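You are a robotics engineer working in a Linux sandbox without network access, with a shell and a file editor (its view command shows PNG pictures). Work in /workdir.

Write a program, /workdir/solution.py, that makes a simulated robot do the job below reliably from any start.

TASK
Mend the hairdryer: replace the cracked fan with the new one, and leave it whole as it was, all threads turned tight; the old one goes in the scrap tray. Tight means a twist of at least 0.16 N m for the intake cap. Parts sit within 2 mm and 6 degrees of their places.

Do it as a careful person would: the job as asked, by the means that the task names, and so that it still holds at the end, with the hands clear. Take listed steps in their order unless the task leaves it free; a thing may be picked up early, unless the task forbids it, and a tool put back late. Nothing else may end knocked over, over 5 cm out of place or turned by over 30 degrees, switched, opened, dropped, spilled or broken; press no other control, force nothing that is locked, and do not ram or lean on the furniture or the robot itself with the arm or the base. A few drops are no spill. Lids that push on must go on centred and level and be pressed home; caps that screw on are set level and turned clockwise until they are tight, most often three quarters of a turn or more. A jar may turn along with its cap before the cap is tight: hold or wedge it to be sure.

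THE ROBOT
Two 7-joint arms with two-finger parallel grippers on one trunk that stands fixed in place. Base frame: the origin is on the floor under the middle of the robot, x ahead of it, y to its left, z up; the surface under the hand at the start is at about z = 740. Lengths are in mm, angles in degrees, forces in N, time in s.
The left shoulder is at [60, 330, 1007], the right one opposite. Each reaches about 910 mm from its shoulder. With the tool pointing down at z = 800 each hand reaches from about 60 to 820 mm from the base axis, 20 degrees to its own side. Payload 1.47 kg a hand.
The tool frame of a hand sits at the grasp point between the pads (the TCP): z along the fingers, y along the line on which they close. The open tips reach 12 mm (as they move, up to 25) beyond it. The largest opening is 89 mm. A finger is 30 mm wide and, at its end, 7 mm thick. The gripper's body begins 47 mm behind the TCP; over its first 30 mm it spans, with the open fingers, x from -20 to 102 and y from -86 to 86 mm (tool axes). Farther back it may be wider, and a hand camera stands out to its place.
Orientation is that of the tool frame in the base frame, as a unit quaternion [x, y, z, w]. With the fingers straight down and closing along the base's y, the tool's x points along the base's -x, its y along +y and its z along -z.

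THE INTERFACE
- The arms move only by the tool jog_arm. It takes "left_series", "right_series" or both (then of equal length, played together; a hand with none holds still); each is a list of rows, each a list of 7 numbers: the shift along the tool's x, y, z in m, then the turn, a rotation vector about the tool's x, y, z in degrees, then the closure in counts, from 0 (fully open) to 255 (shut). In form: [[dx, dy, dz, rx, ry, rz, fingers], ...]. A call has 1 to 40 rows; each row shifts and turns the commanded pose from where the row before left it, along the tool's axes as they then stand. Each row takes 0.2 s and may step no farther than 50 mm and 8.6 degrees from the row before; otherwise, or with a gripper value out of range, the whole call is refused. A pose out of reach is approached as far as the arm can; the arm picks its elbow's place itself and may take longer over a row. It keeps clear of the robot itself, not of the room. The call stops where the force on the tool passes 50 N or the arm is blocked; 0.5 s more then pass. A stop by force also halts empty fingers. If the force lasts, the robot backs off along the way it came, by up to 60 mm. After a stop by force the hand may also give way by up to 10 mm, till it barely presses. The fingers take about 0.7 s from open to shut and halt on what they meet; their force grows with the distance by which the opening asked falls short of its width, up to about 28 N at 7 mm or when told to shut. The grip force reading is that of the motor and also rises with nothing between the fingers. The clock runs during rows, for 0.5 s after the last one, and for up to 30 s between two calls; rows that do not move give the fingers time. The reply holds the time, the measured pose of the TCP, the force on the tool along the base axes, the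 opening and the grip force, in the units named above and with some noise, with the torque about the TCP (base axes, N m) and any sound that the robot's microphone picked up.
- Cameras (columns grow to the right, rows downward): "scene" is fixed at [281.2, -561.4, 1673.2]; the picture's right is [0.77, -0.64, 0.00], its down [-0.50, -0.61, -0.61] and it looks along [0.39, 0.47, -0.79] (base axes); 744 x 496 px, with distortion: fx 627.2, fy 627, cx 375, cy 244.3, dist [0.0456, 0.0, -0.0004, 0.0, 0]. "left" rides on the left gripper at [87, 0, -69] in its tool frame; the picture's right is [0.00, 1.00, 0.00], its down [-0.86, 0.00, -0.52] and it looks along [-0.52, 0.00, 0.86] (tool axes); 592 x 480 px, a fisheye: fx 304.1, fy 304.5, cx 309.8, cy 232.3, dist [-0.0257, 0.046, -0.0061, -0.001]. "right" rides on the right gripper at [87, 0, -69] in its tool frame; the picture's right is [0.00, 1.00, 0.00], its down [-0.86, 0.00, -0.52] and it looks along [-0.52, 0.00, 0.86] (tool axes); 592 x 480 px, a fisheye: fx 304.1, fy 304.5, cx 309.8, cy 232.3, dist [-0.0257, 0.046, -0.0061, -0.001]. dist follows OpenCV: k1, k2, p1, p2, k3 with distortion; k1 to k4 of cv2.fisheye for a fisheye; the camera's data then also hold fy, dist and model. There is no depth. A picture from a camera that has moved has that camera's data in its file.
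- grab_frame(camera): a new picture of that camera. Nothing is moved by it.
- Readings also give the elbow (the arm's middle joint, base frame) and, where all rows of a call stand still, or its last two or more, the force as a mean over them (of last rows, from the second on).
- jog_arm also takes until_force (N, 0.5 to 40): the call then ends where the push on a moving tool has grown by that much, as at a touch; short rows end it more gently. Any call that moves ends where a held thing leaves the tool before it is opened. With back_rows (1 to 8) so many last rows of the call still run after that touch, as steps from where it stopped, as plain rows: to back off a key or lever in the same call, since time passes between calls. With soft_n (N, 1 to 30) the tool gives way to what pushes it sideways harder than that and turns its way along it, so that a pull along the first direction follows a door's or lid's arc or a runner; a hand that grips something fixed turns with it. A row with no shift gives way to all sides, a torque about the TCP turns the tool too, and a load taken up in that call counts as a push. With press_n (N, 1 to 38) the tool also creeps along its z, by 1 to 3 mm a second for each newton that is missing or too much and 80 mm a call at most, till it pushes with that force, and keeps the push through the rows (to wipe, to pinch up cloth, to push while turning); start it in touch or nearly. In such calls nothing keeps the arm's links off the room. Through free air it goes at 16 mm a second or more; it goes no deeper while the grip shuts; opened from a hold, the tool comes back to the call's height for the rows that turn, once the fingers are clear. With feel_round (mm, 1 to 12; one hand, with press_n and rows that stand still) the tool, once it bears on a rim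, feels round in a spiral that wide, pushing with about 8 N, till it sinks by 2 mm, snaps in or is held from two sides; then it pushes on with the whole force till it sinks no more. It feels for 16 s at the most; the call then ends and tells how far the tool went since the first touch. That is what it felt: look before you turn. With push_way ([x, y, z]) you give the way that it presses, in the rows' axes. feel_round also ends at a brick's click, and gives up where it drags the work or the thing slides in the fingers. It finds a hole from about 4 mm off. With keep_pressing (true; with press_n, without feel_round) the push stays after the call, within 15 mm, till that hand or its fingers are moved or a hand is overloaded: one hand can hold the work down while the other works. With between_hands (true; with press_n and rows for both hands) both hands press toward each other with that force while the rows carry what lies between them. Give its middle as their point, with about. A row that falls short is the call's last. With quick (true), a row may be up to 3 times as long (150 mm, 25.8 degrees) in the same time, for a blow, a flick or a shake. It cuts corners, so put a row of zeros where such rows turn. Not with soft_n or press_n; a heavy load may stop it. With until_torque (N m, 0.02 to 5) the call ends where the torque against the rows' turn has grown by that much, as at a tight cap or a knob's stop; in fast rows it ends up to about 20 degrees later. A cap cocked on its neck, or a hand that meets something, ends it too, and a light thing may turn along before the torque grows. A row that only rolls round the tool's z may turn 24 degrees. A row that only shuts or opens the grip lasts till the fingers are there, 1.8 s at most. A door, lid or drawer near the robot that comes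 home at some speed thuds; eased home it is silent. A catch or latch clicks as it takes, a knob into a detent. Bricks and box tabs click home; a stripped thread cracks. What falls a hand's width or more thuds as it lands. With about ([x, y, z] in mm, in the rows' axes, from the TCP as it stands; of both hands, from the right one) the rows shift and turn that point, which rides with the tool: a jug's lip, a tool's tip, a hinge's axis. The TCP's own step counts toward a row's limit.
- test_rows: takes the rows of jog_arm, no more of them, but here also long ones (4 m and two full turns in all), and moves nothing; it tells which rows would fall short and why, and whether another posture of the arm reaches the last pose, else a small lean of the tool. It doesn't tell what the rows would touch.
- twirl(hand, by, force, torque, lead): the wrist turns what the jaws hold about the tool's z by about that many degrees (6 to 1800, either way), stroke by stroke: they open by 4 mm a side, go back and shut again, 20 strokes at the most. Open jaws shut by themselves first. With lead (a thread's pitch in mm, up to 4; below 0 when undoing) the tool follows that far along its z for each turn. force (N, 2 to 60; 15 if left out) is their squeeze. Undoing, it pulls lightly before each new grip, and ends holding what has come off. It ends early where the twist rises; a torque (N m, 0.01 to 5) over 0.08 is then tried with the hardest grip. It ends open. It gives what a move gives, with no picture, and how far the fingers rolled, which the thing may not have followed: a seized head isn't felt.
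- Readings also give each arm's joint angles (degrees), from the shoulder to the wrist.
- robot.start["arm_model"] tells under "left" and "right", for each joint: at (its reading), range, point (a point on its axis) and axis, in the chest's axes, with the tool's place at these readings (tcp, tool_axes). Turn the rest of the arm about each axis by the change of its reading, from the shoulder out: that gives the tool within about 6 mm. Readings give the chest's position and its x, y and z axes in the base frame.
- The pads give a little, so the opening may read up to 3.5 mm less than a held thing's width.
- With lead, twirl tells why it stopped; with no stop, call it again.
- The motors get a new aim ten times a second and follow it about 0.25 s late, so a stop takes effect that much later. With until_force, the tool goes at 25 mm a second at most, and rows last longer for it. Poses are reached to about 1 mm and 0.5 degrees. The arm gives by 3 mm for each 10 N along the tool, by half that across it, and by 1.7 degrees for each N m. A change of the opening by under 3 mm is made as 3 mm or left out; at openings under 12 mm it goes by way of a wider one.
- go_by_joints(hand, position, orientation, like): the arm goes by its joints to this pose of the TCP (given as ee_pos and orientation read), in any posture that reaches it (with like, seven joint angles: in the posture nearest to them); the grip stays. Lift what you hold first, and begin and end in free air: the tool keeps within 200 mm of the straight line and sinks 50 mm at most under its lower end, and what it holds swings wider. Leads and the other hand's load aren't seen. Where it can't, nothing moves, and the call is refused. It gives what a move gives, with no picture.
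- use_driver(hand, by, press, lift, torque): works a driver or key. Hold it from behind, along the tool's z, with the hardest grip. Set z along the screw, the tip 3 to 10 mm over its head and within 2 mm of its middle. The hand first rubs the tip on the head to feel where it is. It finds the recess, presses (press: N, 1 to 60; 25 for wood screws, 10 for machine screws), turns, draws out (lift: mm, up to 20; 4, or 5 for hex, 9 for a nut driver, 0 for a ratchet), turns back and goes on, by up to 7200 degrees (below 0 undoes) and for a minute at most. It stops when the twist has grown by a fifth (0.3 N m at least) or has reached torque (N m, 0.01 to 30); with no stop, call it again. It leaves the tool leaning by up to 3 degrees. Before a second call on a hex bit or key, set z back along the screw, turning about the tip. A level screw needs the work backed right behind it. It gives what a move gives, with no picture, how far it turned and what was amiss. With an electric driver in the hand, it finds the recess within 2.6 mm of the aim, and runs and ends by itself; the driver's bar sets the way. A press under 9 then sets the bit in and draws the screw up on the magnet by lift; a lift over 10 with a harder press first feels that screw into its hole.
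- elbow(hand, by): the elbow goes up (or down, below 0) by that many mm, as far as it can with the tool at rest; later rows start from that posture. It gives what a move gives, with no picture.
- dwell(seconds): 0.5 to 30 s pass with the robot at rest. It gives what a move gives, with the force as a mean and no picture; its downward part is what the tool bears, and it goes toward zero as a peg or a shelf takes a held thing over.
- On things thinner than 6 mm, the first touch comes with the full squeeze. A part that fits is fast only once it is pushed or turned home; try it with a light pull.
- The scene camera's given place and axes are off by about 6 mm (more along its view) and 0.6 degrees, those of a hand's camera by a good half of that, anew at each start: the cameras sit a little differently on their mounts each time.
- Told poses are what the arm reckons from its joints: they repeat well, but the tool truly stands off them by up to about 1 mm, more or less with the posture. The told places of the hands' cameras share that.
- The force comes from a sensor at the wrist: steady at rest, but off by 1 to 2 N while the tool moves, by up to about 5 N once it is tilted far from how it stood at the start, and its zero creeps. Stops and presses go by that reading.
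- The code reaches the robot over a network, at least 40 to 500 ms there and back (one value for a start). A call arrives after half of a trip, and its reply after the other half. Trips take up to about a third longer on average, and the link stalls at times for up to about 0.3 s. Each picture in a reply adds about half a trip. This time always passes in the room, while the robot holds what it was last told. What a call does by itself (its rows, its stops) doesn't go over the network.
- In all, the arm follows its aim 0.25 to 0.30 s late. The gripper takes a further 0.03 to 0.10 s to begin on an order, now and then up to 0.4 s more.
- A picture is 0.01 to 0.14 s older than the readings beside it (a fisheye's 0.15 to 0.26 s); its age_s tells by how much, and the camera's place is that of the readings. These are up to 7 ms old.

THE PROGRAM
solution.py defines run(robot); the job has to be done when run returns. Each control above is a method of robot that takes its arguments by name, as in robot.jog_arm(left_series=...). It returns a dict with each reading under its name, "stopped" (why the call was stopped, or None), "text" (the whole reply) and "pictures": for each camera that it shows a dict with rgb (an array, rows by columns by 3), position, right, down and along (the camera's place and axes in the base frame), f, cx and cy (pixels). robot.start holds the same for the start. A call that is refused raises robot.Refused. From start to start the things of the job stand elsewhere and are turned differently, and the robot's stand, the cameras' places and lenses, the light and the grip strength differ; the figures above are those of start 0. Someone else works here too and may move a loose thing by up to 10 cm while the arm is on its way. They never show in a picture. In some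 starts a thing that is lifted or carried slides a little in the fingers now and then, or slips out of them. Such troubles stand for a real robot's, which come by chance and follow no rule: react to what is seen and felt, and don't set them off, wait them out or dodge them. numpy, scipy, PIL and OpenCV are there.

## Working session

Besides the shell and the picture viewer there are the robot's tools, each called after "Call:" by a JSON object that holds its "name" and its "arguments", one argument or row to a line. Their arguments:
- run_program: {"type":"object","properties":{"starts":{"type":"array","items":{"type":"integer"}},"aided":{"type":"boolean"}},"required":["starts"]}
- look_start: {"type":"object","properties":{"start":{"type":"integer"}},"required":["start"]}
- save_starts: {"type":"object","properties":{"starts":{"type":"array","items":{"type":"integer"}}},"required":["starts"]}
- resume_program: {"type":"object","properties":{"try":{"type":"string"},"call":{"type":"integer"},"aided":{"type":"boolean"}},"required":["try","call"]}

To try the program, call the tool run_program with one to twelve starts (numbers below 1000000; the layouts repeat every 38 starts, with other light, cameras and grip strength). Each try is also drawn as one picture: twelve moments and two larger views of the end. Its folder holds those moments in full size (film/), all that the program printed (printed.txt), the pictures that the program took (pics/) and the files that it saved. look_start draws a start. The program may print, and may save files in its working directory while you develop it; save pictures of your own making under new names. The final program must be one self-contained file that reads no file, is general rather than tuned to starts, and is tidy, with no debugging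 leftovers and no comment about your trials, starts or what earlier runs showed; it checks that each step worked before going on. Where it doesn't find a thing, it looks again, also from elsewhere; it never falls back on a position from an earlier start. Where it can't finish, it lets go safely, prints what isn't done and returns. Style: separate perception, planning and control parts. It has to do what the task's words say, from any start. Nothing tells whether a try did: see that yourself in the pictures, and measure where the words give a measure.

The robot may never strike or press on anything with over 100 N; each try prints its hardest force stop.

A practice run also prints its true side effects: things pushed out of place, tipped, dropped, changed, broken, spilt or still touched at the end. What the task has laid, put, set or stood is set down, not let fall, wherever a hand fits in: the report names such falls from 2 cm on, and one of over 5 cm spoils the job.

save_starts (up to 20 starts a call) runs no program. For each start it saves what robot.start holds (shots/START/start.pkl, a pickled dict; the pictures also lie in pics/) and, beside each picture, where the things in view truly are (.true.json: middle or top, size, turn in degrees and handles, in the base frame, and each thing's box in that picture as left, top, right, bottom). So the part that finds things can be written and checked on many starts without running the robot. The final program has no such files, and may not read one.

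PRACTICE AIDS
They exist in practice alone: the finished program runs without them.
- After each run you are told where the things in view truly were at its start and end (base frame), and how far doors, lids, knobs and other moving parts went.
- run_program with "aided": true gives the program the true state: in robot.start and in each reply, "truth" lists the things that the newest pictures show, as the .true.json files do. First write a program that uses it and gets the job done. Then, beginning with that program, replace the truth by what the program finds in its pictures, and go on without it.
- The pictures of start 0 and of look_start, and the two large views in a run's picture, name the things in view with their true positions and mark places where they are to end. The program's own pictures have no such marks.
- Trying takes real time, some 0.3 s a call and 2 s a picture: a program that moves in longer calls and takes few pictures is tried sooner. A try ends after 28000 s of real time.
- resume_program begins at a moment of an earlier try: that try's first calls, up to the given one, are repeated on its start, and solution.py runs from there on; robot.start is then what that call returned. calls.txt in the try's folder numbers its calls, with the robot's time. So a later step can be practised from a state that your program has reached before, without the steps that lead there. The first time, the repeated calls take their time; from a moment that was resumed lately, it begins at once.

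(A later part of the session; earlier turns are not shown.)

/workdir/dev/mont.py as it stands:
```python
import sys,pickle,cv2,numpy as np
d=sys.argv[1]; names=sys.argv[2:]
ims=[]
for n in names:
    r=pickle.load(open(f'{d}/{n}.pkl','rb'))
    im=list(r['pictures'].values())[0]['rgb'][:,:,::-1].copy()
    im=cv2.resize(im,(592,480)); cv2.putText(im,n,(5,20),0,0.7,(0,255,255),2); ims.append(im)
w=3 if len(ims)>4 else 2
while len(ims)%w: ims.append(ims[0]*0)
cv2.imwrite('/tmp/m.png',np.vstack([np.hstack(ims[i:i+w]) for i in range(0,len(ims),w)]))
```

View /tmp/m.png

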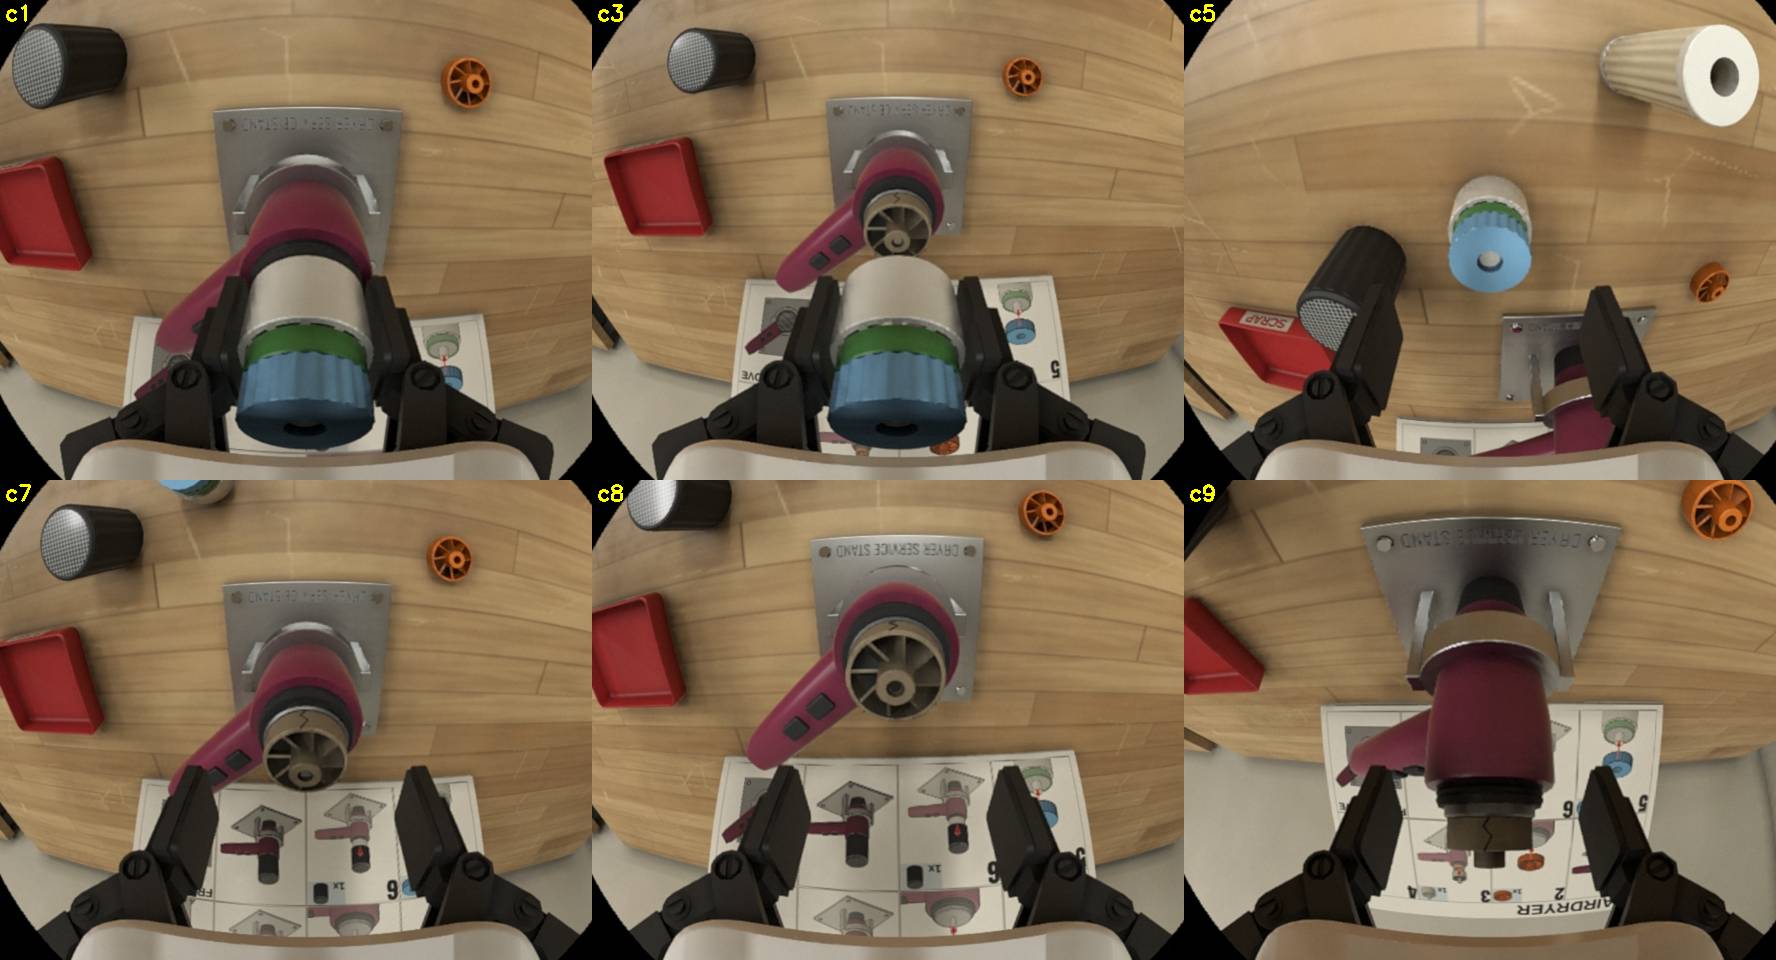

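```bash
cd /workdir/dev; cat > xlib.py <<'E'
import numpy as np, cv2, pickle, time
from scipy.spatial.transform import Rotation as Rot

def down(yaw):
    return Rot.from_euler('z', yaw, degrees=True) * Rot.from_quat([0, 1, 0, 0])

class Arm:
    def __init__(s, robot, hand):
        s.r, s.h = robot, hand
        s.last = robot.start
        s.grip = 0
        s.sync()
    def sync(s):
        s.cp, s.cR = s.p, s.R
    @property
    def p(s): return np.array(s.last[s.h + '_ee_pos'], float)
    @property
    def R(s): return Rot.from_quat(s.last[s.h + '_orientation'])
    def show(s, tag):
        l = s.last; h = s.h
        e = (s.R * down(0).inv()).as_euler('xyz', degrees=True).round(1)
        extra = [k + '=' + str(v) for k, v in l.items() if not k.startswith(('left', 'right', 'chest')) and k not in ('t', 'text', 'truth', 'pictures', 'stopped')]
        print(tag, 'p', l[h+'_ee_pos'], 'e', e, 'F', l[h+'_wrist_force'], 'Mz', l[h+'_moment'][2], 'o', l[h+'_opening'], 'gf', l[h+'_grasp_force'], str(l['stopped'] or '')[:150], *extra)
    def jog(s, rows, **kw):
        s.last = s.r.jog_arm(**{s.h + '_series': [list(map(float, r[:6])) + [int(r[6])] for r in rows]}, **kw)
        return s.last
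    def rows(s, p, R=None, step=30, turn=8):
        p0, R0 = s.cp, s.cR
        R = R0 if R is None else R
        d = np.array(p, float) - p0
        rv = (R0.inv() * R).as_rotvec(degrees=True)
        n = int(max(1, np.ceil(np.linalg.norm(d) / step), np.ceil(np.linalg.norm(rv) / turn)))
        out = []
        for i in range(n):
            Ri = R0 * Rot.from_rotvec(rv * i / n, degrees=True)
            out.append([*(Ri.inv().apply(d / n) / 1000), *(rv / n), s.grip])
        s.cp, s.cR = np.array(p, float), R
        return out
    def go(s, p, R=None, step=30, turn=8, hold=0, quiet=False, **kw):
        rows = s.rows(p, R, step, turn) + [[0]*6 + [s.grip]] * hold
        for i in range(0, len(rows), 40):
            s.jog(rows[i:i+40], **kw)
            if s.last['stopped']:
                s.cp = s.p
                break
        if not quiet or s.last['stopped']: s.show('go %s' % np.round(p, 1))
    def fingers(s, g, n=1):
        s.grip = g
        s.jog([[0]*6 + [g]] * n); s.show('grip %d' % g)
    def pic(s, name, cam=None):
        r = s.r.grab_frame(camera=cam or s.h)
        r['arm'] = {k: v for k, v in s.last.items() if k not in ('pictures',)}
        pickle.dump({k: v for k, v in r.items()}, open(name + '.pkl', 'wb'))
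        return r
def truth(rep, name):
    for t in rep['truth']:
        if t['name'] == name: return t
def T(r, *names):
    print('   TRUTH', [(t['name'], t.get('centre'), t['yaw'], t.get('tilt'), t.get('foot_top_z')) for t in r['truth'] if t['name'] in names])
E
cat > e4.py <<'E'
def run(robot):
    a = Arm(robot, 'right'); a.grip = 70
    c = np.array([655., -50])
    a.go([*c, 950], down(0), hold=3)
    a.go([*c, 904], step=10, hold=3)
    a.fingers(255); T(a.pic('d1'), 'cracked fan')
    for z in (905, 906, 907, 908, 910, 912, 915, 920):
        a.go([*c, z], step=1, hold=2)
    T(a.pic('d2'), 'cracked fan')
    a.go([*c, 950], step=5, quiet=True);T(a.pic('d3'), 'cracked fan')
    a.go([675, -360, 950], step=25, quiet=True)
    a.go([675, -360, 785], step=25, quiet=True)
    a.go([675, -360, 755], step=1, until_force=3); T(a.pic('d4'), 'cracked fan')
    a.fingers(100)
    a.go([675, -360, 950], quiet=True); T(a.pic('d5'), 'cracked fan')
    a.grip = 0
    a.go([*c, 950], quiet=True)
    a.go([c[0]+30, c[1], 920], hold=3); a.pic('d6')
    a.go([c[0]-60, c[1], 930], quiet=True)
    a.go([c[0]-20, c[1], 880], Rot.from_euler('y', -35, degrees=True) * down(0), hold=3); a.pic('d7')
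    a.go([c[0]-60, c[1], 950], down(0), quiet=True)
    a.go([567, 68, 950], quiet=True); a.grip = 70
    a.go([567, 68, 800], hold=3); a.pic('d8')
    a.go([567, 68, 765], step=10, hold=3)
    a.fingers(255); T(a.pic('d9'), 'new fan')
    a.go([567, 68, 950], quiet=True)
    a.go([*c, 950], quiet=True)
    a.go([*c, 930], hold=3); T(a.pic('d10'), 'new fan')
    a.go([*c, 895], step=1, until_force=3); T(a.pic('d11'), 'new fan')
    for k in range(6):
        a.go(a.cp - [0, 0, 1.5], step=1, hold=2); T(a.pic('d12'), 'new fan')
E
cat xlib.py e4.py > ../solution.py
```

```text
(no output)
```

Call:
{"name": "resume_program", "arguments": {
  "try": "005_start0",
  "call": 66,
  "aided": true
}}

```text
start 0: the program ran to its end; ended at 228 s after 53 calls; force stops 0; side effects: hd fan is still touched; picture: runs/006_start0/film.png
truly, at the start (base frame, mm): new fan middle [567.0, 68.0, 751.0], turned 18.0 degrees; intake cap middle [655.0, -50.0, 901.0], turned -90.0 degrees; scrap top [675.0, -360.0, 744.0], turned -90.0 degrees; sediment cartridge middle [405.0, -50.0, 782.0], turned -101.0 degrees
truly, at the end (base frame, mm): new fan middle [655.0, -50.0, 900.0], turned 18.0 degrees; fan guard middle [501.0, -130.0, 766.0], turned -90.0 degrees; lint screen middle [501.0, -130.0, 776.0], turned -90.0 degrees; air filter middle [501.0, -130.0, 788.0], turned -90.0 degrees; intake cap middle [541.0, -220.0, 776.0], turned -90.0 degrees; cracked fan middle [674.0, -361.0, 755.0], turned -90.0 degrees; scrap top [675.0, -360.0, 744.0], turned -90.0 degrees; leaflet middle [911.0, -50.0, 873.0], turned -89.0 degrees; sediment cartridge middle [405.0, -50.0, 782.0], turned -101.0 degrees; scrap tray middle [675.0, -360.0, 754.0], turned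 -90.0 degrees
100 p [675.0, -360.7, 769.6] e [-0.1 -0.2 -0.3] F [-0.7, -0.3, -0.1] Mz 0.01 o 54.0 gf 0.0 
   TRUTH [('cracked fan', [674.0, -361.0, 755.0], -90.0, 0, [744.0, 766.0])]
go [685. -50. 920.] p [685.6, -50.0, 920.1] e [-0.1 -0.3 -0.3] F [-0.3, -0.2, 0.0] Mz 0.01 o 88.8 gf 0.1 
go [635. -50. 880.] p [635.7, -49.1, 879.4] e [ -0.1 -35.1  -0.3] F [-0.2, 0.1, 0.3] Mz -0.01 o 88.8 gf 0.0 
go [567  68 800] p [568.3, 68.8, 798.6] e [-0.1 -0.2 -0.1] F [-0.1, -0.4, 0.1] Mz 0.01 o 64.8 gf 0.1 
go [567  68 765] p [568.4, 68.2, 763.5] e [-0.1 -0.2 -0.1] F [-0.1, -0.3, 0.1] Mz 0.0 o 64.8 gf 0.1 
grip 255 p [568.6, 68.6, 764.2] e [ 0.  -0.3 -0.1] F [-0.1, -0.3, 2.3] Mz 0.01 o 37.2 gf 28.2 
   TRUTH [('new fan', [567.0, 69.0, 751.0], 18.0, 0, [740.0, 762.0])]
go [655. -50. 930.] p [655.3, -49.7, 929.1] e [ 0.  -0.2 -0.1] F [-0.1, -0.3, -0.2] Mz 0.0 o 37.2 gf 27.4 
   TRUTH [('new fan', [654.0, -49.0, 916.0], 18.0, 0, [905.0, 927.0])]
go [655. -50. 895.] p [656.1, -50.0, 921.9] e [-0.1 -0.3 -0.1] F [0.6, -0.6, -0.3] Mz 0.01 o 37.2 gf 27.8 stopped in row 10 (right hand): the force on the tool changed by as much as was asked; the commanded pose now lies on the row's line, as far along as  stopped in row 10 (right hand)=the force on the tool changed by as much as was asked; the commanded pose now lies on the row's line, as far along as the tool got
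   TRUTH [('new fan', [655.0, -50.0, 909.0], 18.0, 0, [898.0, 920.0])]
go [656.1 -50.  920.4] p [656.0, -50.0, 921.4] e [-0.1 -0.5 -0.1] F [2.2, -1.6, 0.6] Mz 0.01 o 37.2 gf 27.8 
   TRUTH [('new fan', [655.0, -50.0, 908.0], 18.0, 0, [897.0, 919.0])]
go [656.1 -50.  918.9] p [655.9, -49.8, 919.7] e [-0.1 -0.5 -0.1] F [2.4, -1.4, 0.7] Mz 0.01 o 37.2 gf 27.9 
   TRUTH [('new fan', [655.0, -50.0, 906.0], 18.0, 0, [895.0, 917.0])]
go [656.1 -50.  917.4] p [656.1, -49.7, 917.9] e [-0.1 -0.5 -0.1] F [2.1, -1.5, 0.6] Mz 0.02 o 37.2 gf 27.4 
   TRUTH [('new fan', [655.0, -50.0, 905.0], 18.0, 0, [893.0, 916.0])]
go [656.1 -50.  915.9] p [655.9, -49.9, 916.3] e [-0.1 -0.5 -0.1] F [1.9, -1.8, 0.7] Mz 0.01 o 37.2 gf 27.6 
   TRUTH [('new fan', [655.0, -50.0, 903.0], 18.0, 0, [892.0, 914.0])]
go [656.1 -50.  914.4] p [656.0, -49.7, 915.0] e [-0.1 -0.5 -0.1] F [1.9, -1.8, 0.8] Mz 0.01 o 37.2 gf 27.9 
   TRUTH [('new fan', [655.0, -50.0, 902.0], 18.0, 0, [891.0, 913.0])]
go [656.1 -50.  912.9] p [656.0, -49.9, 913.2] e [-0.1 -0.5 -0.1] F [2.1, -2.0, 0.4] Mz 0.01 o 37.2 gf 27.9 
   TRUTH [('new fan', [655.0, -50.0, 900.0], 18.0, 0, [889.0, 911.0])]
```

```bash
cd /workdir; cat runs/006_start0/printed.txt | head -32 | cut -c1-250; python3 dev/mont.py runs/006_start0 d1 d4 d6 d7 d9 d12; tail -1 runs/006_start0/calls.txt
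```

```text
go [655. -50. 950.] p [655.3, -50.8, 950.7] e [-0.2 -0.3  0. ] F [-0.1, -0.5, 0.2] Mz 0.0 o 64.8 gf 0.0 
go [655. -50. 904.] p [655.6, -50.5, 904.7] e [-0.1 -0.3  0. ] F [-0.3, -0.6, 0.0] Mz 0.01 o 64.8 gf 0.1 
grip 255 p [655.6, -50.4, 904.8] e [-0.1 -0.3  0. ] F [-0.2, -0.4, -0.2] Mz 0.01 o 37.9 gf 27.5 
   TRUTH [('cracked fan', [655.0, -51.0, 890.0], -90.0, 0, [879.0, 901.0])]
go [655. -50. 905.] p [655.8, -50.7, 905.8] e [-0.1 -0.3  0. ] F [-0.2, -0.5, 0.1] Mz 0.01 o 37.9 gf 27.6 
go [655. -50. 906.] p [655.9, -50.4, 906.8] e [-0.1 -0.3  0. ] F [-0.2, -0.4, 0.0] Mz 0.01 o 37.9 gf 27.8 
go [655. -50. 907.] p [655.7, -50.4, 907.8] e [-0.1 -0.3  0. ] F [-0.3, -0.3, 0.0] Mz 0.01 o 37.9 gf 28.1 
go [655. -50. 908.] p [655.7, -50.6, 908.8] e [-0.1 -0.3  0. ] F [-0.4, -0.2, -0.1] Mz 0.01 o 37.9 gf 27.9 
go [655. -50. 910.] p [655.6, -50.4, 910.9] e [-0.1 -0.3  0. ] F [-0.1, -0.6, -0.4] Mz 0.0 o 37.9 gf 28.0 
go [655. -50. 912.] p [655.6, -50.5, 912.9] e [-0.1 -0.3  0. ] F [0.1, -0.2, -0.3] Mz 0.0 o 37.9 gf 27.6 
go [655. -50. 915.] p [655.5, -50.6, 915.4] e [-0.1 -0.3  0. ] F [-0.2, -0.3, -0.1] Mz 0.0 o 37.9 gf 28.0 
go [655. -50. 920.] p [655.5, -50.2, 920.7] e [-0.1 -0.3  0. ] F [-0.1, -0.2, -0.3] Mz 0.01 o 37.9 gf 28.1 
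   TRUTH [('cracked fan', [655.0, -50.0, 906.0], -90.0, 0, [895.0, 917.0])]
   TRUTH [('cracked fan', [655.0, -51.0, 936.0], -90.0, 0, [925.0, 947.0])]
go [ 675 -360  755] p [675.0, -360.7, 769.6] e [-0.1 -0.2 -0.3] F [-0.5, -0.3, 0.4] Mz 0.01 o 37.9 gf 27.6 stopped in row 21 (right hand): the force on the tool changed by as much as was asked; the commanded pose now lies on the row's line, as far al
   TRUTH [('cracked fan', [674.0, -361.0, 755.0], -90.0, 0, [744.0, 766.0])]
grip 100 p [675.0, -360.7, 769.6] e [-0.1 -0.2 -0.3] F [-0.7, -0.3, -0.1] Mz 0.01 o 54.0 gf 0.0 
   TRUTH [('cracked fan', [674.0, -361.0, 755.0], -90.0, 0, [744.0, 766.0])]
go [685. -50. 920.] p [685.6, -50.0, 920.1] e [-0.1 -0.3 -0.3] F [-0.3, -0.2, 0.0] Mz 0.01 o 88.8 gf 0.1 
go [635. -50. 880.] p [635.7, -49.1, 879.4] e [ -0.1 -35.1  -0.3] F [-0.2, 0.1, 0.3] Mz -0.01 o 88.8 gf 0.0 
go [567  68 800] p [568.3, 68.8, 798.6] e [-0.1 -0.2 -0.1] F [-0.1, -0.4, 0.1] Mz 0.01 o 64.8 gf 0.1 
go [567  68 765] p [568.4, 68.2, 763.5] e [-0.1 -0.2 -0.1] F [-0.1, -0.3, 0.1] Mz 0.0 o 64.8 gf 0.1 
grip 255 p [568.6, 68.6, 764.2] e [ 0.  -0.3 -0.1] F [-0.1, -0.3, 2.3] Mz 0.01 o 37.2 gf 28.2 
   TRUTH [('new fan', [567.0, 69.0, 751.0], 18.0, 0, [740.0, 762.0])]
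go [655. -50. 930.] p [655.3, -49.7, 929.1] e [ 0.  -0.2 -0.1] F [-0.1, -0.3, -0.2] Mz 0.0 o 37.2 gf 27.4 
   TRUTH [('new fan', [654.0, -49.0, 916.0], 18.0, 0, [905.0, 927.0])]
go [655. -50. 895.] p [656.1, -50.0, 921.9] e [-0.1 -0.3 -0.1] F [0.6, -0.6, -0.3] Mz 0.01 o 37.2 gf 27.8 stopped in row 10 (right hand): the force on the tool changed by as much as was asked; the commanded pose now lies on the row's line, as far alo
   TRUTH [('new fan', [655.0, -50.0, 909.0], 18.0, 0, [898.0, 920.0])]
go [656.1 -50.  920.4] p [656.0, -50.0, 921.4] e [-0.1 -0.5 -0.1] F [2.2, -1.6, 0.6] Mz 0.01 o 37.2 gf 27.8 
   TRUTH [('new fan', [655.0, -50.0, 908.0], 18.0, 0, [897.0, 919.0])]
go [656.1 -50.  918.9] p [655.9, -49.8, 919.7] e [-0.1 -0.5 -0.1] F [2.4, -1.4, 0.7] Mz 0.01 o 37.2 gf 27.9 
   TRUTH [('new fan', [655.0, -50.0, 906.0], 18.0, 0, [895.0, 917.0])]
119 228.1 s grab_frame
```

View /tmp/m.png

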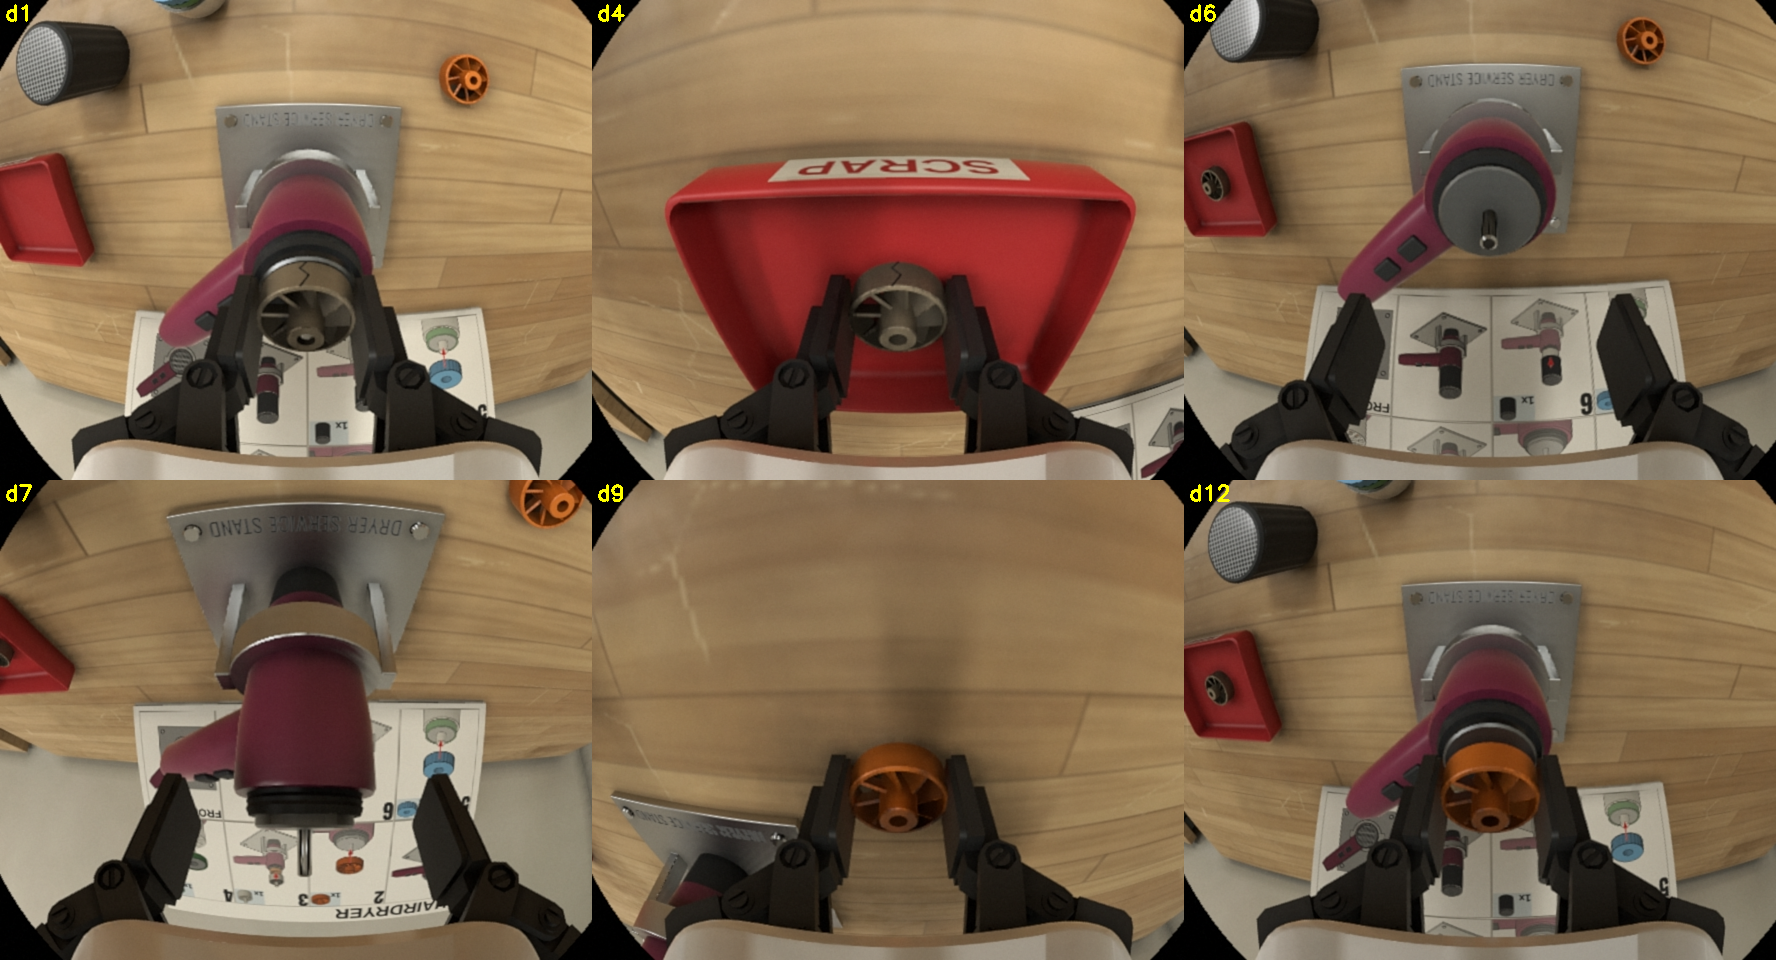

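```bash
cd /workdir/dev; sed -i "s/if not k.startswith(('left', 'right', 'chest'))/if not k.startswith(('left', 'right', 'chest', 'stopped'))/; s/\[:150\]/[:90]/" xlib.py; cat > e5.py <<'E'
def run(robot):
    a = Arm(robot, 'right'); a.grip = 255
    c = np.array([655., -50])
    a.go([*c, 912], hold=2)
    a.go([*c, 897], step=1, until_force=8); T(a.pic('e1'), 'new fan')
    a.fingers(70); T(a.pic('e1'), 'new fan')
    a.go([*c, 960], quiet=True); T(a.pic('e2'), 'new fan')
    a.go([501, -130, 960], quiet=True); a.go([501, -130, 810], quiet=True); a.go([501, -130, 766], step=10, hold=3)
    a.fingers(255); T(a.pic('e3'), 'fan guard')
    a.go([501, -130, 960], quiet=True); a.go([*c, 960], quiet=True); a.go([*c, 935], hold=3); T(a.pic('e4'), 'fan guard')
    a.go([*c, 893], step=1.5, until_force=8); T(a.pic('e5'), 'fan guard')
    a.fingers(40)
    a.go([*c, 1010], quiet=True); T(a.pic('e6'), 'fan guard', 'new fan', 'air filter', 'lint screen')
    a.grip = 0
    a.go([541, -220, 1010], quiet=True); a.go([541, -220, 850], quiet=True); a.go([541, -220, 795], step=10, hold=3)
    a.fingers(255); T(a.pic('e7'), 'intake cap')
    a.go([541, -220, 1010], quiet=True); a.go([*c, 1010], quiet=True); a.go([*c, 995], hold=3); T(a.pic('e8'), 'intake cap')
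    a.go([*c, 935], step=3, until_force=8); T(a.pic('e9'), 'intake cap')
    a.go([*c, 915], step=1, until_force=6); T(a.pic('e10'), 'intake cap')
    for k in range(6):
        a.last = robot.twirl(hand='right', by=180, force=30, lead=3, torque=0.25); a.show('twirl')
        T(a.pic('f%d' % k), 'intake cap')
        if a.last['stopped']: print(a.last['text'][-400:]); break
E
cat xlib.py e5.py > ../solution.py
```

```text
(no output)
```

Call:
{"name": "resume_program", "arguments": {
  "try": "006_start0",
  "call": 119,
  "aided": true
}}

```text
start 0: the program ran to its end; ended at 355 s after 42 calls; force stops 0; side effects: none; picture: runs/007_start0/film.png
truly, at the start (base frame, mm): new fan middle [567.0, 68.0, 751.0], turned 18.0 degrees; intake cap middle [655.0, -50.0, 901.0], turned -90.0 degrees; scrap top [675.0, -360.0, 744.0], turned -90.0 degrees; sediment cartridge middle [405.0, -50.0, 782.0], turned -101.0 degrees
truly, at the end (base frame, mm): new fan middle [655.0, -50.0, 890.0], turned 17.0 degrees; fan guard middle [656.0, -50.0, 900.0], turned -90.0 degrees; lint screen middle [656.0, -50.0, 910.0], turned -90.0 degrees; air filter middle [656.0, -50.0, 922.0], turned -90.0 degrees; intake cap middle [655.0, -50.0, 901.0], turned -88.0 degrees; cracked fan middle [674.0, -361.0, 755.0], turned -90.0 degrees; scrap top [675.0, -360.0, 744.0], turned -90.0 degrees; leaflet middle [911.0, -50.0, 873.0], turned -89.0 degrees; sediment cartridge middle [405.0, -50.0, 782.0], turned -101.0 degrees; scrap tray middle [675.0, -360.0, 754.0], turned -90.0 degrees
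1] F [-0.1, -0.2, 0.0] Mz 0.0 o 74.9 gf 0.1 
   TRUTH [('new fan', [655.0, -50.0, 890.0], 17.0, 0, [879.0, 901.0]), ('fan guard', [656.0, -50.0, 900.0], -90.0, 0, [874.0, 927.0]), ('lint screen', [656.0, -50.0, 910.0], -90.0, 0, [905.0, 915.0]), ('air filter', [656.0, -50.0, 922.0], -90.0, 0, [915.0, 930.0])]
go [ 541 -220  795] p [539.7, -219.6, 793.8] e [-0.3 -0.2  0. ] F [-0.1, -0.1, 0.0] Mz 0.01 o 88.8 gf 0.1 
grip 255 p [539.8, -219.6, 794.0] e [-0.3 -0.2  0. ] F [-0.3, -0.1, 0.1] Mz 0.02 o 56.9 gf 28.0 
   TRUTH [('intake cap', [541.0, -220.0, 776.0], -90.0, 0, [740.0, 812.0])]
go [655. -50. 995.] p [654.4, -50.3, 994.0] e [-0.1 -0.3 -0.2] F [0.0, -0.3, -0.4] Mz 0.01 o 56.9 gf 27.9 
   TRUTH [('intake cap', [655.0, -50.0, 976.0], -90.0, 0, [940.0, 1012.0])]
go [655. -50. 935.] p [655.4, -50.7, 934.1] e [-0.1 -0.3 -0.2] F [0.1, -0.5, -0.5] Mz 0.0 o 56.9 gf 27.5 
   TRUTH [('intake cap', [656.0, -51.0, 916.0], -90.0, 0, [880.0, 952.0])]
go [655. -50. 915.] p [654.5, -50.1, 925.2] e [-0.2 -0.3 -0.1] F [-0.5, 0.1, 0.5] Mz 0.03 o 56.9 gf 27.4 stopped in row 14 (right hand): the force on the tool changed by as much as was asked; the
   TRUTH [('intake cap', [655.0, -50.0, 907.0], -90.0, 0, [871.0, 943.0])]
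twirl p [656.0, -50.1, 923.5] e [-0.000e+00  1.000e-01  1.795e+02] F [-0.1, -0.5, -0.2] Mz 0.01 o 70.8 gf 0.0  fingers rolled=180.0 strokes=2
   TRUTH [('intake cap', [655.0, -50.0, 905.0], 90.0, 0, [870.0, 941.0])]
twirl p [655.3, -49.9, 923.3] e [  0.5   0.5 179.5] F [-0.3, -0.4, -0.2] Mz 0.01 o 70.8 gf 0.0  fingers rolled=180.0 strokes=3
   TRUTH [('intake cap', [655.0, -50.0, 904.0], -90.0, 0, [868.0, 940.0])]
twirl p [655.1, -50.0, 922.2] e [  0.9   0.3 179.9] F [-0.4, -0.3, 0.0] Mz 0.02 o 70.8 gf 0.1  fingers rolled=180.0 strokes=3
   TRUTH [('intake cap', [655.0, -50.0, 902.0], 90.0, 0, [867.0, 938.0])]
twirl p [654.8, -50.1, 921.9] e [   0.7    0.3 -179.2] F [0.0, -0.4, -0.4] Mz 0.01 o 70.8 gf 0.0 the twist at the wrist rose to the torque asked for fingers rolled=142.0 strokes=4
   TRUTH [('intake cap', [655.0, -50.0, 901.0], -88.0, 0, [865.0, 937.0])]
mean force: [0.29, -0.14, -0.32]
right_moment: [0.05, 0.0, 0.01]
right_opening: 70.8
right_grasp_force: 0.0
right_joint angles: [24.1, 40.7, 2.2, 66.4, -2.3, 72.8, 25.7]
right_elbow: [269.9, -234.0, 1195.2]
chest position: [-0.2, 0.1, 1007.0]
chest axes: [[1.0, 0.0, 0.0], [0.0, 1.0, 0.0], [0.0, 0.0, 1.0]]
fingers rolled: 142.0
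strokes: 4
stopped: the twist at the wrist rose to the torque asked for
```

```bash
cd /workdir; cat runs/007_start0/printed.txt | head -14 | cut -c1-250; python3 dev/mont.py runs/007_start0 e2 e4 e5 e8 e10 f3; grep -n twirl runs/007_start0/calls.txt
```

```text
go [655. -50. 912.] p [656.0, -50.1, 912.8] e [ 0.  -0.5 -0.1] F [4.0, -0.8, 0.6] Mz 0.01 o 37.2 gf 27.6 
go [655. -50. 897.] p [656.0, -49.9, 903.3] e [ 0.1 -0.5 -0.1] F [1.0, -2.7, 7.5] Mz 0.03 o 37.2 gf 27.8 
   TRUTH [('new fan', [655.0, -50.0, 890.0], 17.0, 0, [879.0, 901.0])]
grip 70 p [656.0, -49.8, 903.2] e [ 0.1 -0.5 -0.1] F [0.1, -0.4, -0.1] Mz 0.0 o 64.1 gf 0.0 
   TRUTH [('new fan', [655.0, -50.0, 890.0], 17.0, 0, [879.0, 901.0])]
   TRUTH [('new fan', [655.0, -50.0, 890.0], 17.0, 0, [879.0, 901.0])]
go [ 501 -130  766] p [499.8, -128.7, 766.4] e [-0.2 -0.2  0. ] F [0.1, -0.3, 0.1] Mz 0.01 o 64.1 gf 0.0 
grip 255 p [499.8, -128.7, 766.4] e [-0.2 -0.2  0. ] F [0.0, -0.3, 0.0] Mz 0.02 o 46.8 gf 27.9 
   TRUTH [('fan guard', [501.0, -129.0, 767.0], -90.0, 0, [740.0, 793.0])]
go [655. -50. 935.] p [654.1, -50.1, 935.2] e [-0.3 -0.2 -0.1] F [0.1, -0.1, -0.3] Mz 0.01 o 46.8 gf 28.1 
   TRUTH [('fan guard', [655.0, -50.0, 936.0], -90.0, 0, [909.0, 962.0])]
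go [655. -50. 893.] p [654.5, -49.3, 900.3] e [-0.3 -0.2 -0.1] F [-0.1, -0.3, 0.5] Mz 0.01 o 46.8 gf 28.0 stopped in row 28 (right hand): the force on the tool changed by as much as was asked; the
   TRUTH [('fan guard', [656.0, -50.0, 901.0], -90.0, 0, [874.0, 927.0])]
grip 40 p [654.0, -50.3, 900.2] e [-0.3 -0.3 -0.1] F [-0.1, -0.2, 0.0] Mz 0.0 o 74.9 gf 0.1 
10:10 57.8 s twirl
12:12 80.5 s twirl
154:154 294.0 s twirl
156:156 311.8 s twirl
158:158 329.9 s twirl
160:160 354.9 s twirl
```

View /tmp/m.png

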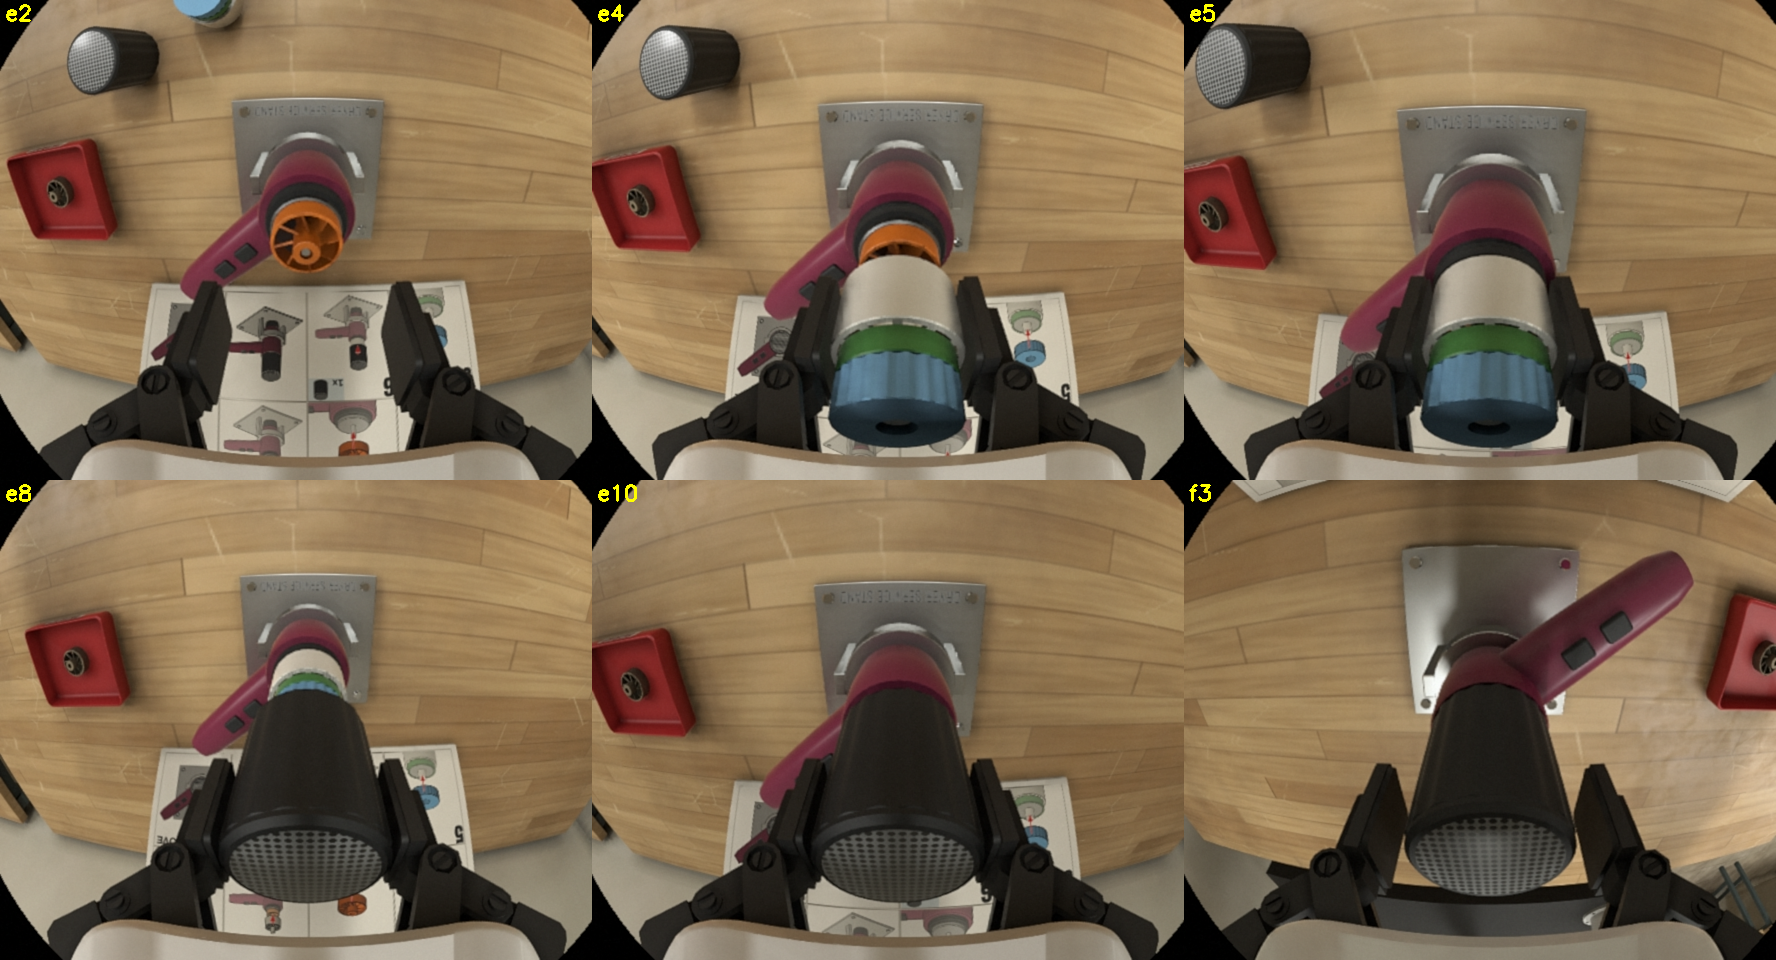

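```bash
cd /workdir/dev; cat > e6.py <<'E'
SH = {'left': np.array([60., 330]), 'right': np.array([60., -330])}
def run(robot):
    tr = {t['name']: t for t in robot.start['truth']}
    c = np.array(tr['intake cap']['centre'][:2]); tray = np.array(tr['scrap']['top'][:2])
    arms = {h: Arm(robot, h) for h in SH}
    for a in arms.values(): a.show = lambda tag, a=a: (Arm.show(a, tag) if a.last['stopped'] and 'changed by as much' not in a.last['stopped'] else None)
    w = 'right' if c[1] < -10 else 'left'; o = 'left' if w == 'right' else 'right'
    A, B = arms[w], arms[o]
    def home(a):
        a.grip = 0
        a.go([*a.cp[:2], max(a.cp[2], 980)]); a.go([330, SH[a.h][1], 1050])
    def look(a, name):
        r = robot.grab_frame(camera=a.h)
        t = truth(r, name)
        if t is None: t = truth(robot.grab_frame(camera='scene'), name)
        return t
    def inhand(a, name, tag):
        t = look(a, name)
        if t is None: print('   ', name, tag, 'not seen', a.last[a.h+'_opening']); return None
        d = np.array(t['centre']) - a.p
        print('   ', name, tag, 't', a.last['t'], 'off', d.round(1), 'tilt', t['tilt'], 'yaw', t['yaw'], 'o', a.last[a.h+'_opening'], 'gf', a.last[a.h+'_grasp_force'], 'z', a.p[2], a.last.get('sound', ''), a.last['stopped'] or '')
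        return d
    def exact(a, p):
        a.go(p, down(0), hold=2)
        for k in range(2):
            e = np.array(p) - a.p
            if np.linalg.norm(e) < .4: break
            a.cp = a.p; a.cR = a.R; a.go(p, down(0), hold=2)
    def travel(a, xy, z):
        a.go([*a.cp[:2], max(z, a.cp[2])], step=20); a.go([*xy, max(z, a.cp[2])], step=25)
    def pick(a, name, xy, dz, g, zt):
        a.grip = g
        for k in range(4):
            travel(a, xy, zt); t = look(a, name); q = np.array(t['centre'][:2])
            if np.linalg.norm(q - xy) > 3: print('MOVED', name, xy, q, 'while travelling', a.last['t']); xy = q; continue
            a.go([*xy, t['foot_top_z'][1] + 30]); t = look(a, name); q = np.array(t['centre'][:2])
            if np.linalg.norm(q - xy) > 3: print('MOVED', name, xy, q, 'while sinking', a.last['t']); xy = q; continue
            exact(a, [*xy, t['foot_top_z'][0] + dz]); t = look(a, name); q = np.array(t['centre'][:2])
            if np.linalg.norm(q - xy) > 3: print('MOVED', name, xy, q, 'at last', a.last['t']); xy = q; continue
            break
        a.fingers(255); inhand(a, name, 'gripped')
    def carry(a, name, xy, z):
        a.go([*a.cp[:2], max(z, a.cp[2])], step=12); inhand(a, name, 'lifted')
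        a.go([*xy, max(z, a.cp[2])], step=25); return inhand(a, name, 'carried')
    def put(a, name, xy, z, dz, g, floor=740):
        carry(a, name, xy, z)
        a.go([*xy, floor + dz + 15], step=20); inhand(a, name, 'lowered')
        a.go([*xy, floor + dz - 15], step=2, until_force=3); a.fingers(g); a.go(a.cp + [0, 0, 60])
    def fit(a, name, z, dz, top, seat, g):
        carry(a, name, c, z)
        a.go([*c, top + dz + 8]); d = inhand(a, name, 'above')
        exact(a, [*(c - d[:2]), top + dz + 8]); 
        a.go([*(c - d[:2]), seat + dz - 8], step=2, until_force=8); inhand(a, name, 'fitted'); print('seat', name, a.p[2] - dz - seat)
        if g is not None: a.fingers(g); a.go([*c, 990])
    home(B)
    A.go([*c, 1000], down(0)); exact(A, [*c, 920]); A.fingers(255); inhand(A, 'intake cap', 'gripped')
    for k in range(3):
        A.last = robot.twirl(hand=w, by=-720, force=30, lead=-3); print(A.last['stopped'], A.last['fingers rolled'], A.last['t'])
        if A.last['stopped']: break
    A.sync(); inhand(A, 'intake cap', 'off'); A.go([*c, 1000], step=10); inhand(A, 'intake cap', 'up')
    y = (A.cR * down(0).inv()).as_euler('xyz', degrees=True)[2]; j7 = A.last[w + '_joint angles'][6]
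    print('yaw', y, 'j7', j7)
    if y < -90: y += 360
    A.go(A.cp, down(y / 2)); A.go(A.cp, down(0))
    pc, pg = c + [-130, -120], c + [-235, -130]
    if w == 'right': pc, pg = c + [-130, -120], c + [-150, -250]
    put(A, 'intake cap', pc, 1000, 55, 0)
    pick(A, 'fan guard', c, 26, 50, 980); put(A, 'fan guard', pg, 950, 26, 50)
    pick(A, 'cracked fan', c, 26, 70, 950)
    if np.linalg.norm(tray - SH[w]) < 700: put(A, 'cracked fan', tray, 950, 26, 100, 744)
    else:
        pr = c + [-20, -130]
        if np.linalg.norm(pr - SH[w]) > 700: pr = c + [-120, -10]
        pr = c + [-125, -20]
        put(A, 'cracked fan', pr, 950, 26, 70); home(A)
        pick(B, 'cracked fan', pr, 26, 70, 980); put(B, 'cracked fan', tray, 900, 26, 100, 744); home(B)
    f = np.array(tr['new fan']['centre'][:2])
    pick(A, 'new fan', f, 26, 70, 980)
    fit(A, 'new fan', 950, 26, 899, 879, 70)
    pick(A, 'fan guard', pg, 26, 50, 960); fit(A, 'fan guard', 950, 26, 901, 874, 50)
    pick(A, 'intake cap', pc, 55, 0, 990); fit(A, 'intake cap', 1005, 55, 930, 871, None)
    A.last = robot.twirl(hand=w, by=900, force=30, lead=3, torque=0.25); print(A.last['stopped'], A.last['fingers rolled'], A.last['t'])
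    A.sync(); A.grip = 0; A.go([*c, 1000])
E
cat xlib.py e6.py > ../solution.py
```

```text
(no output)
```

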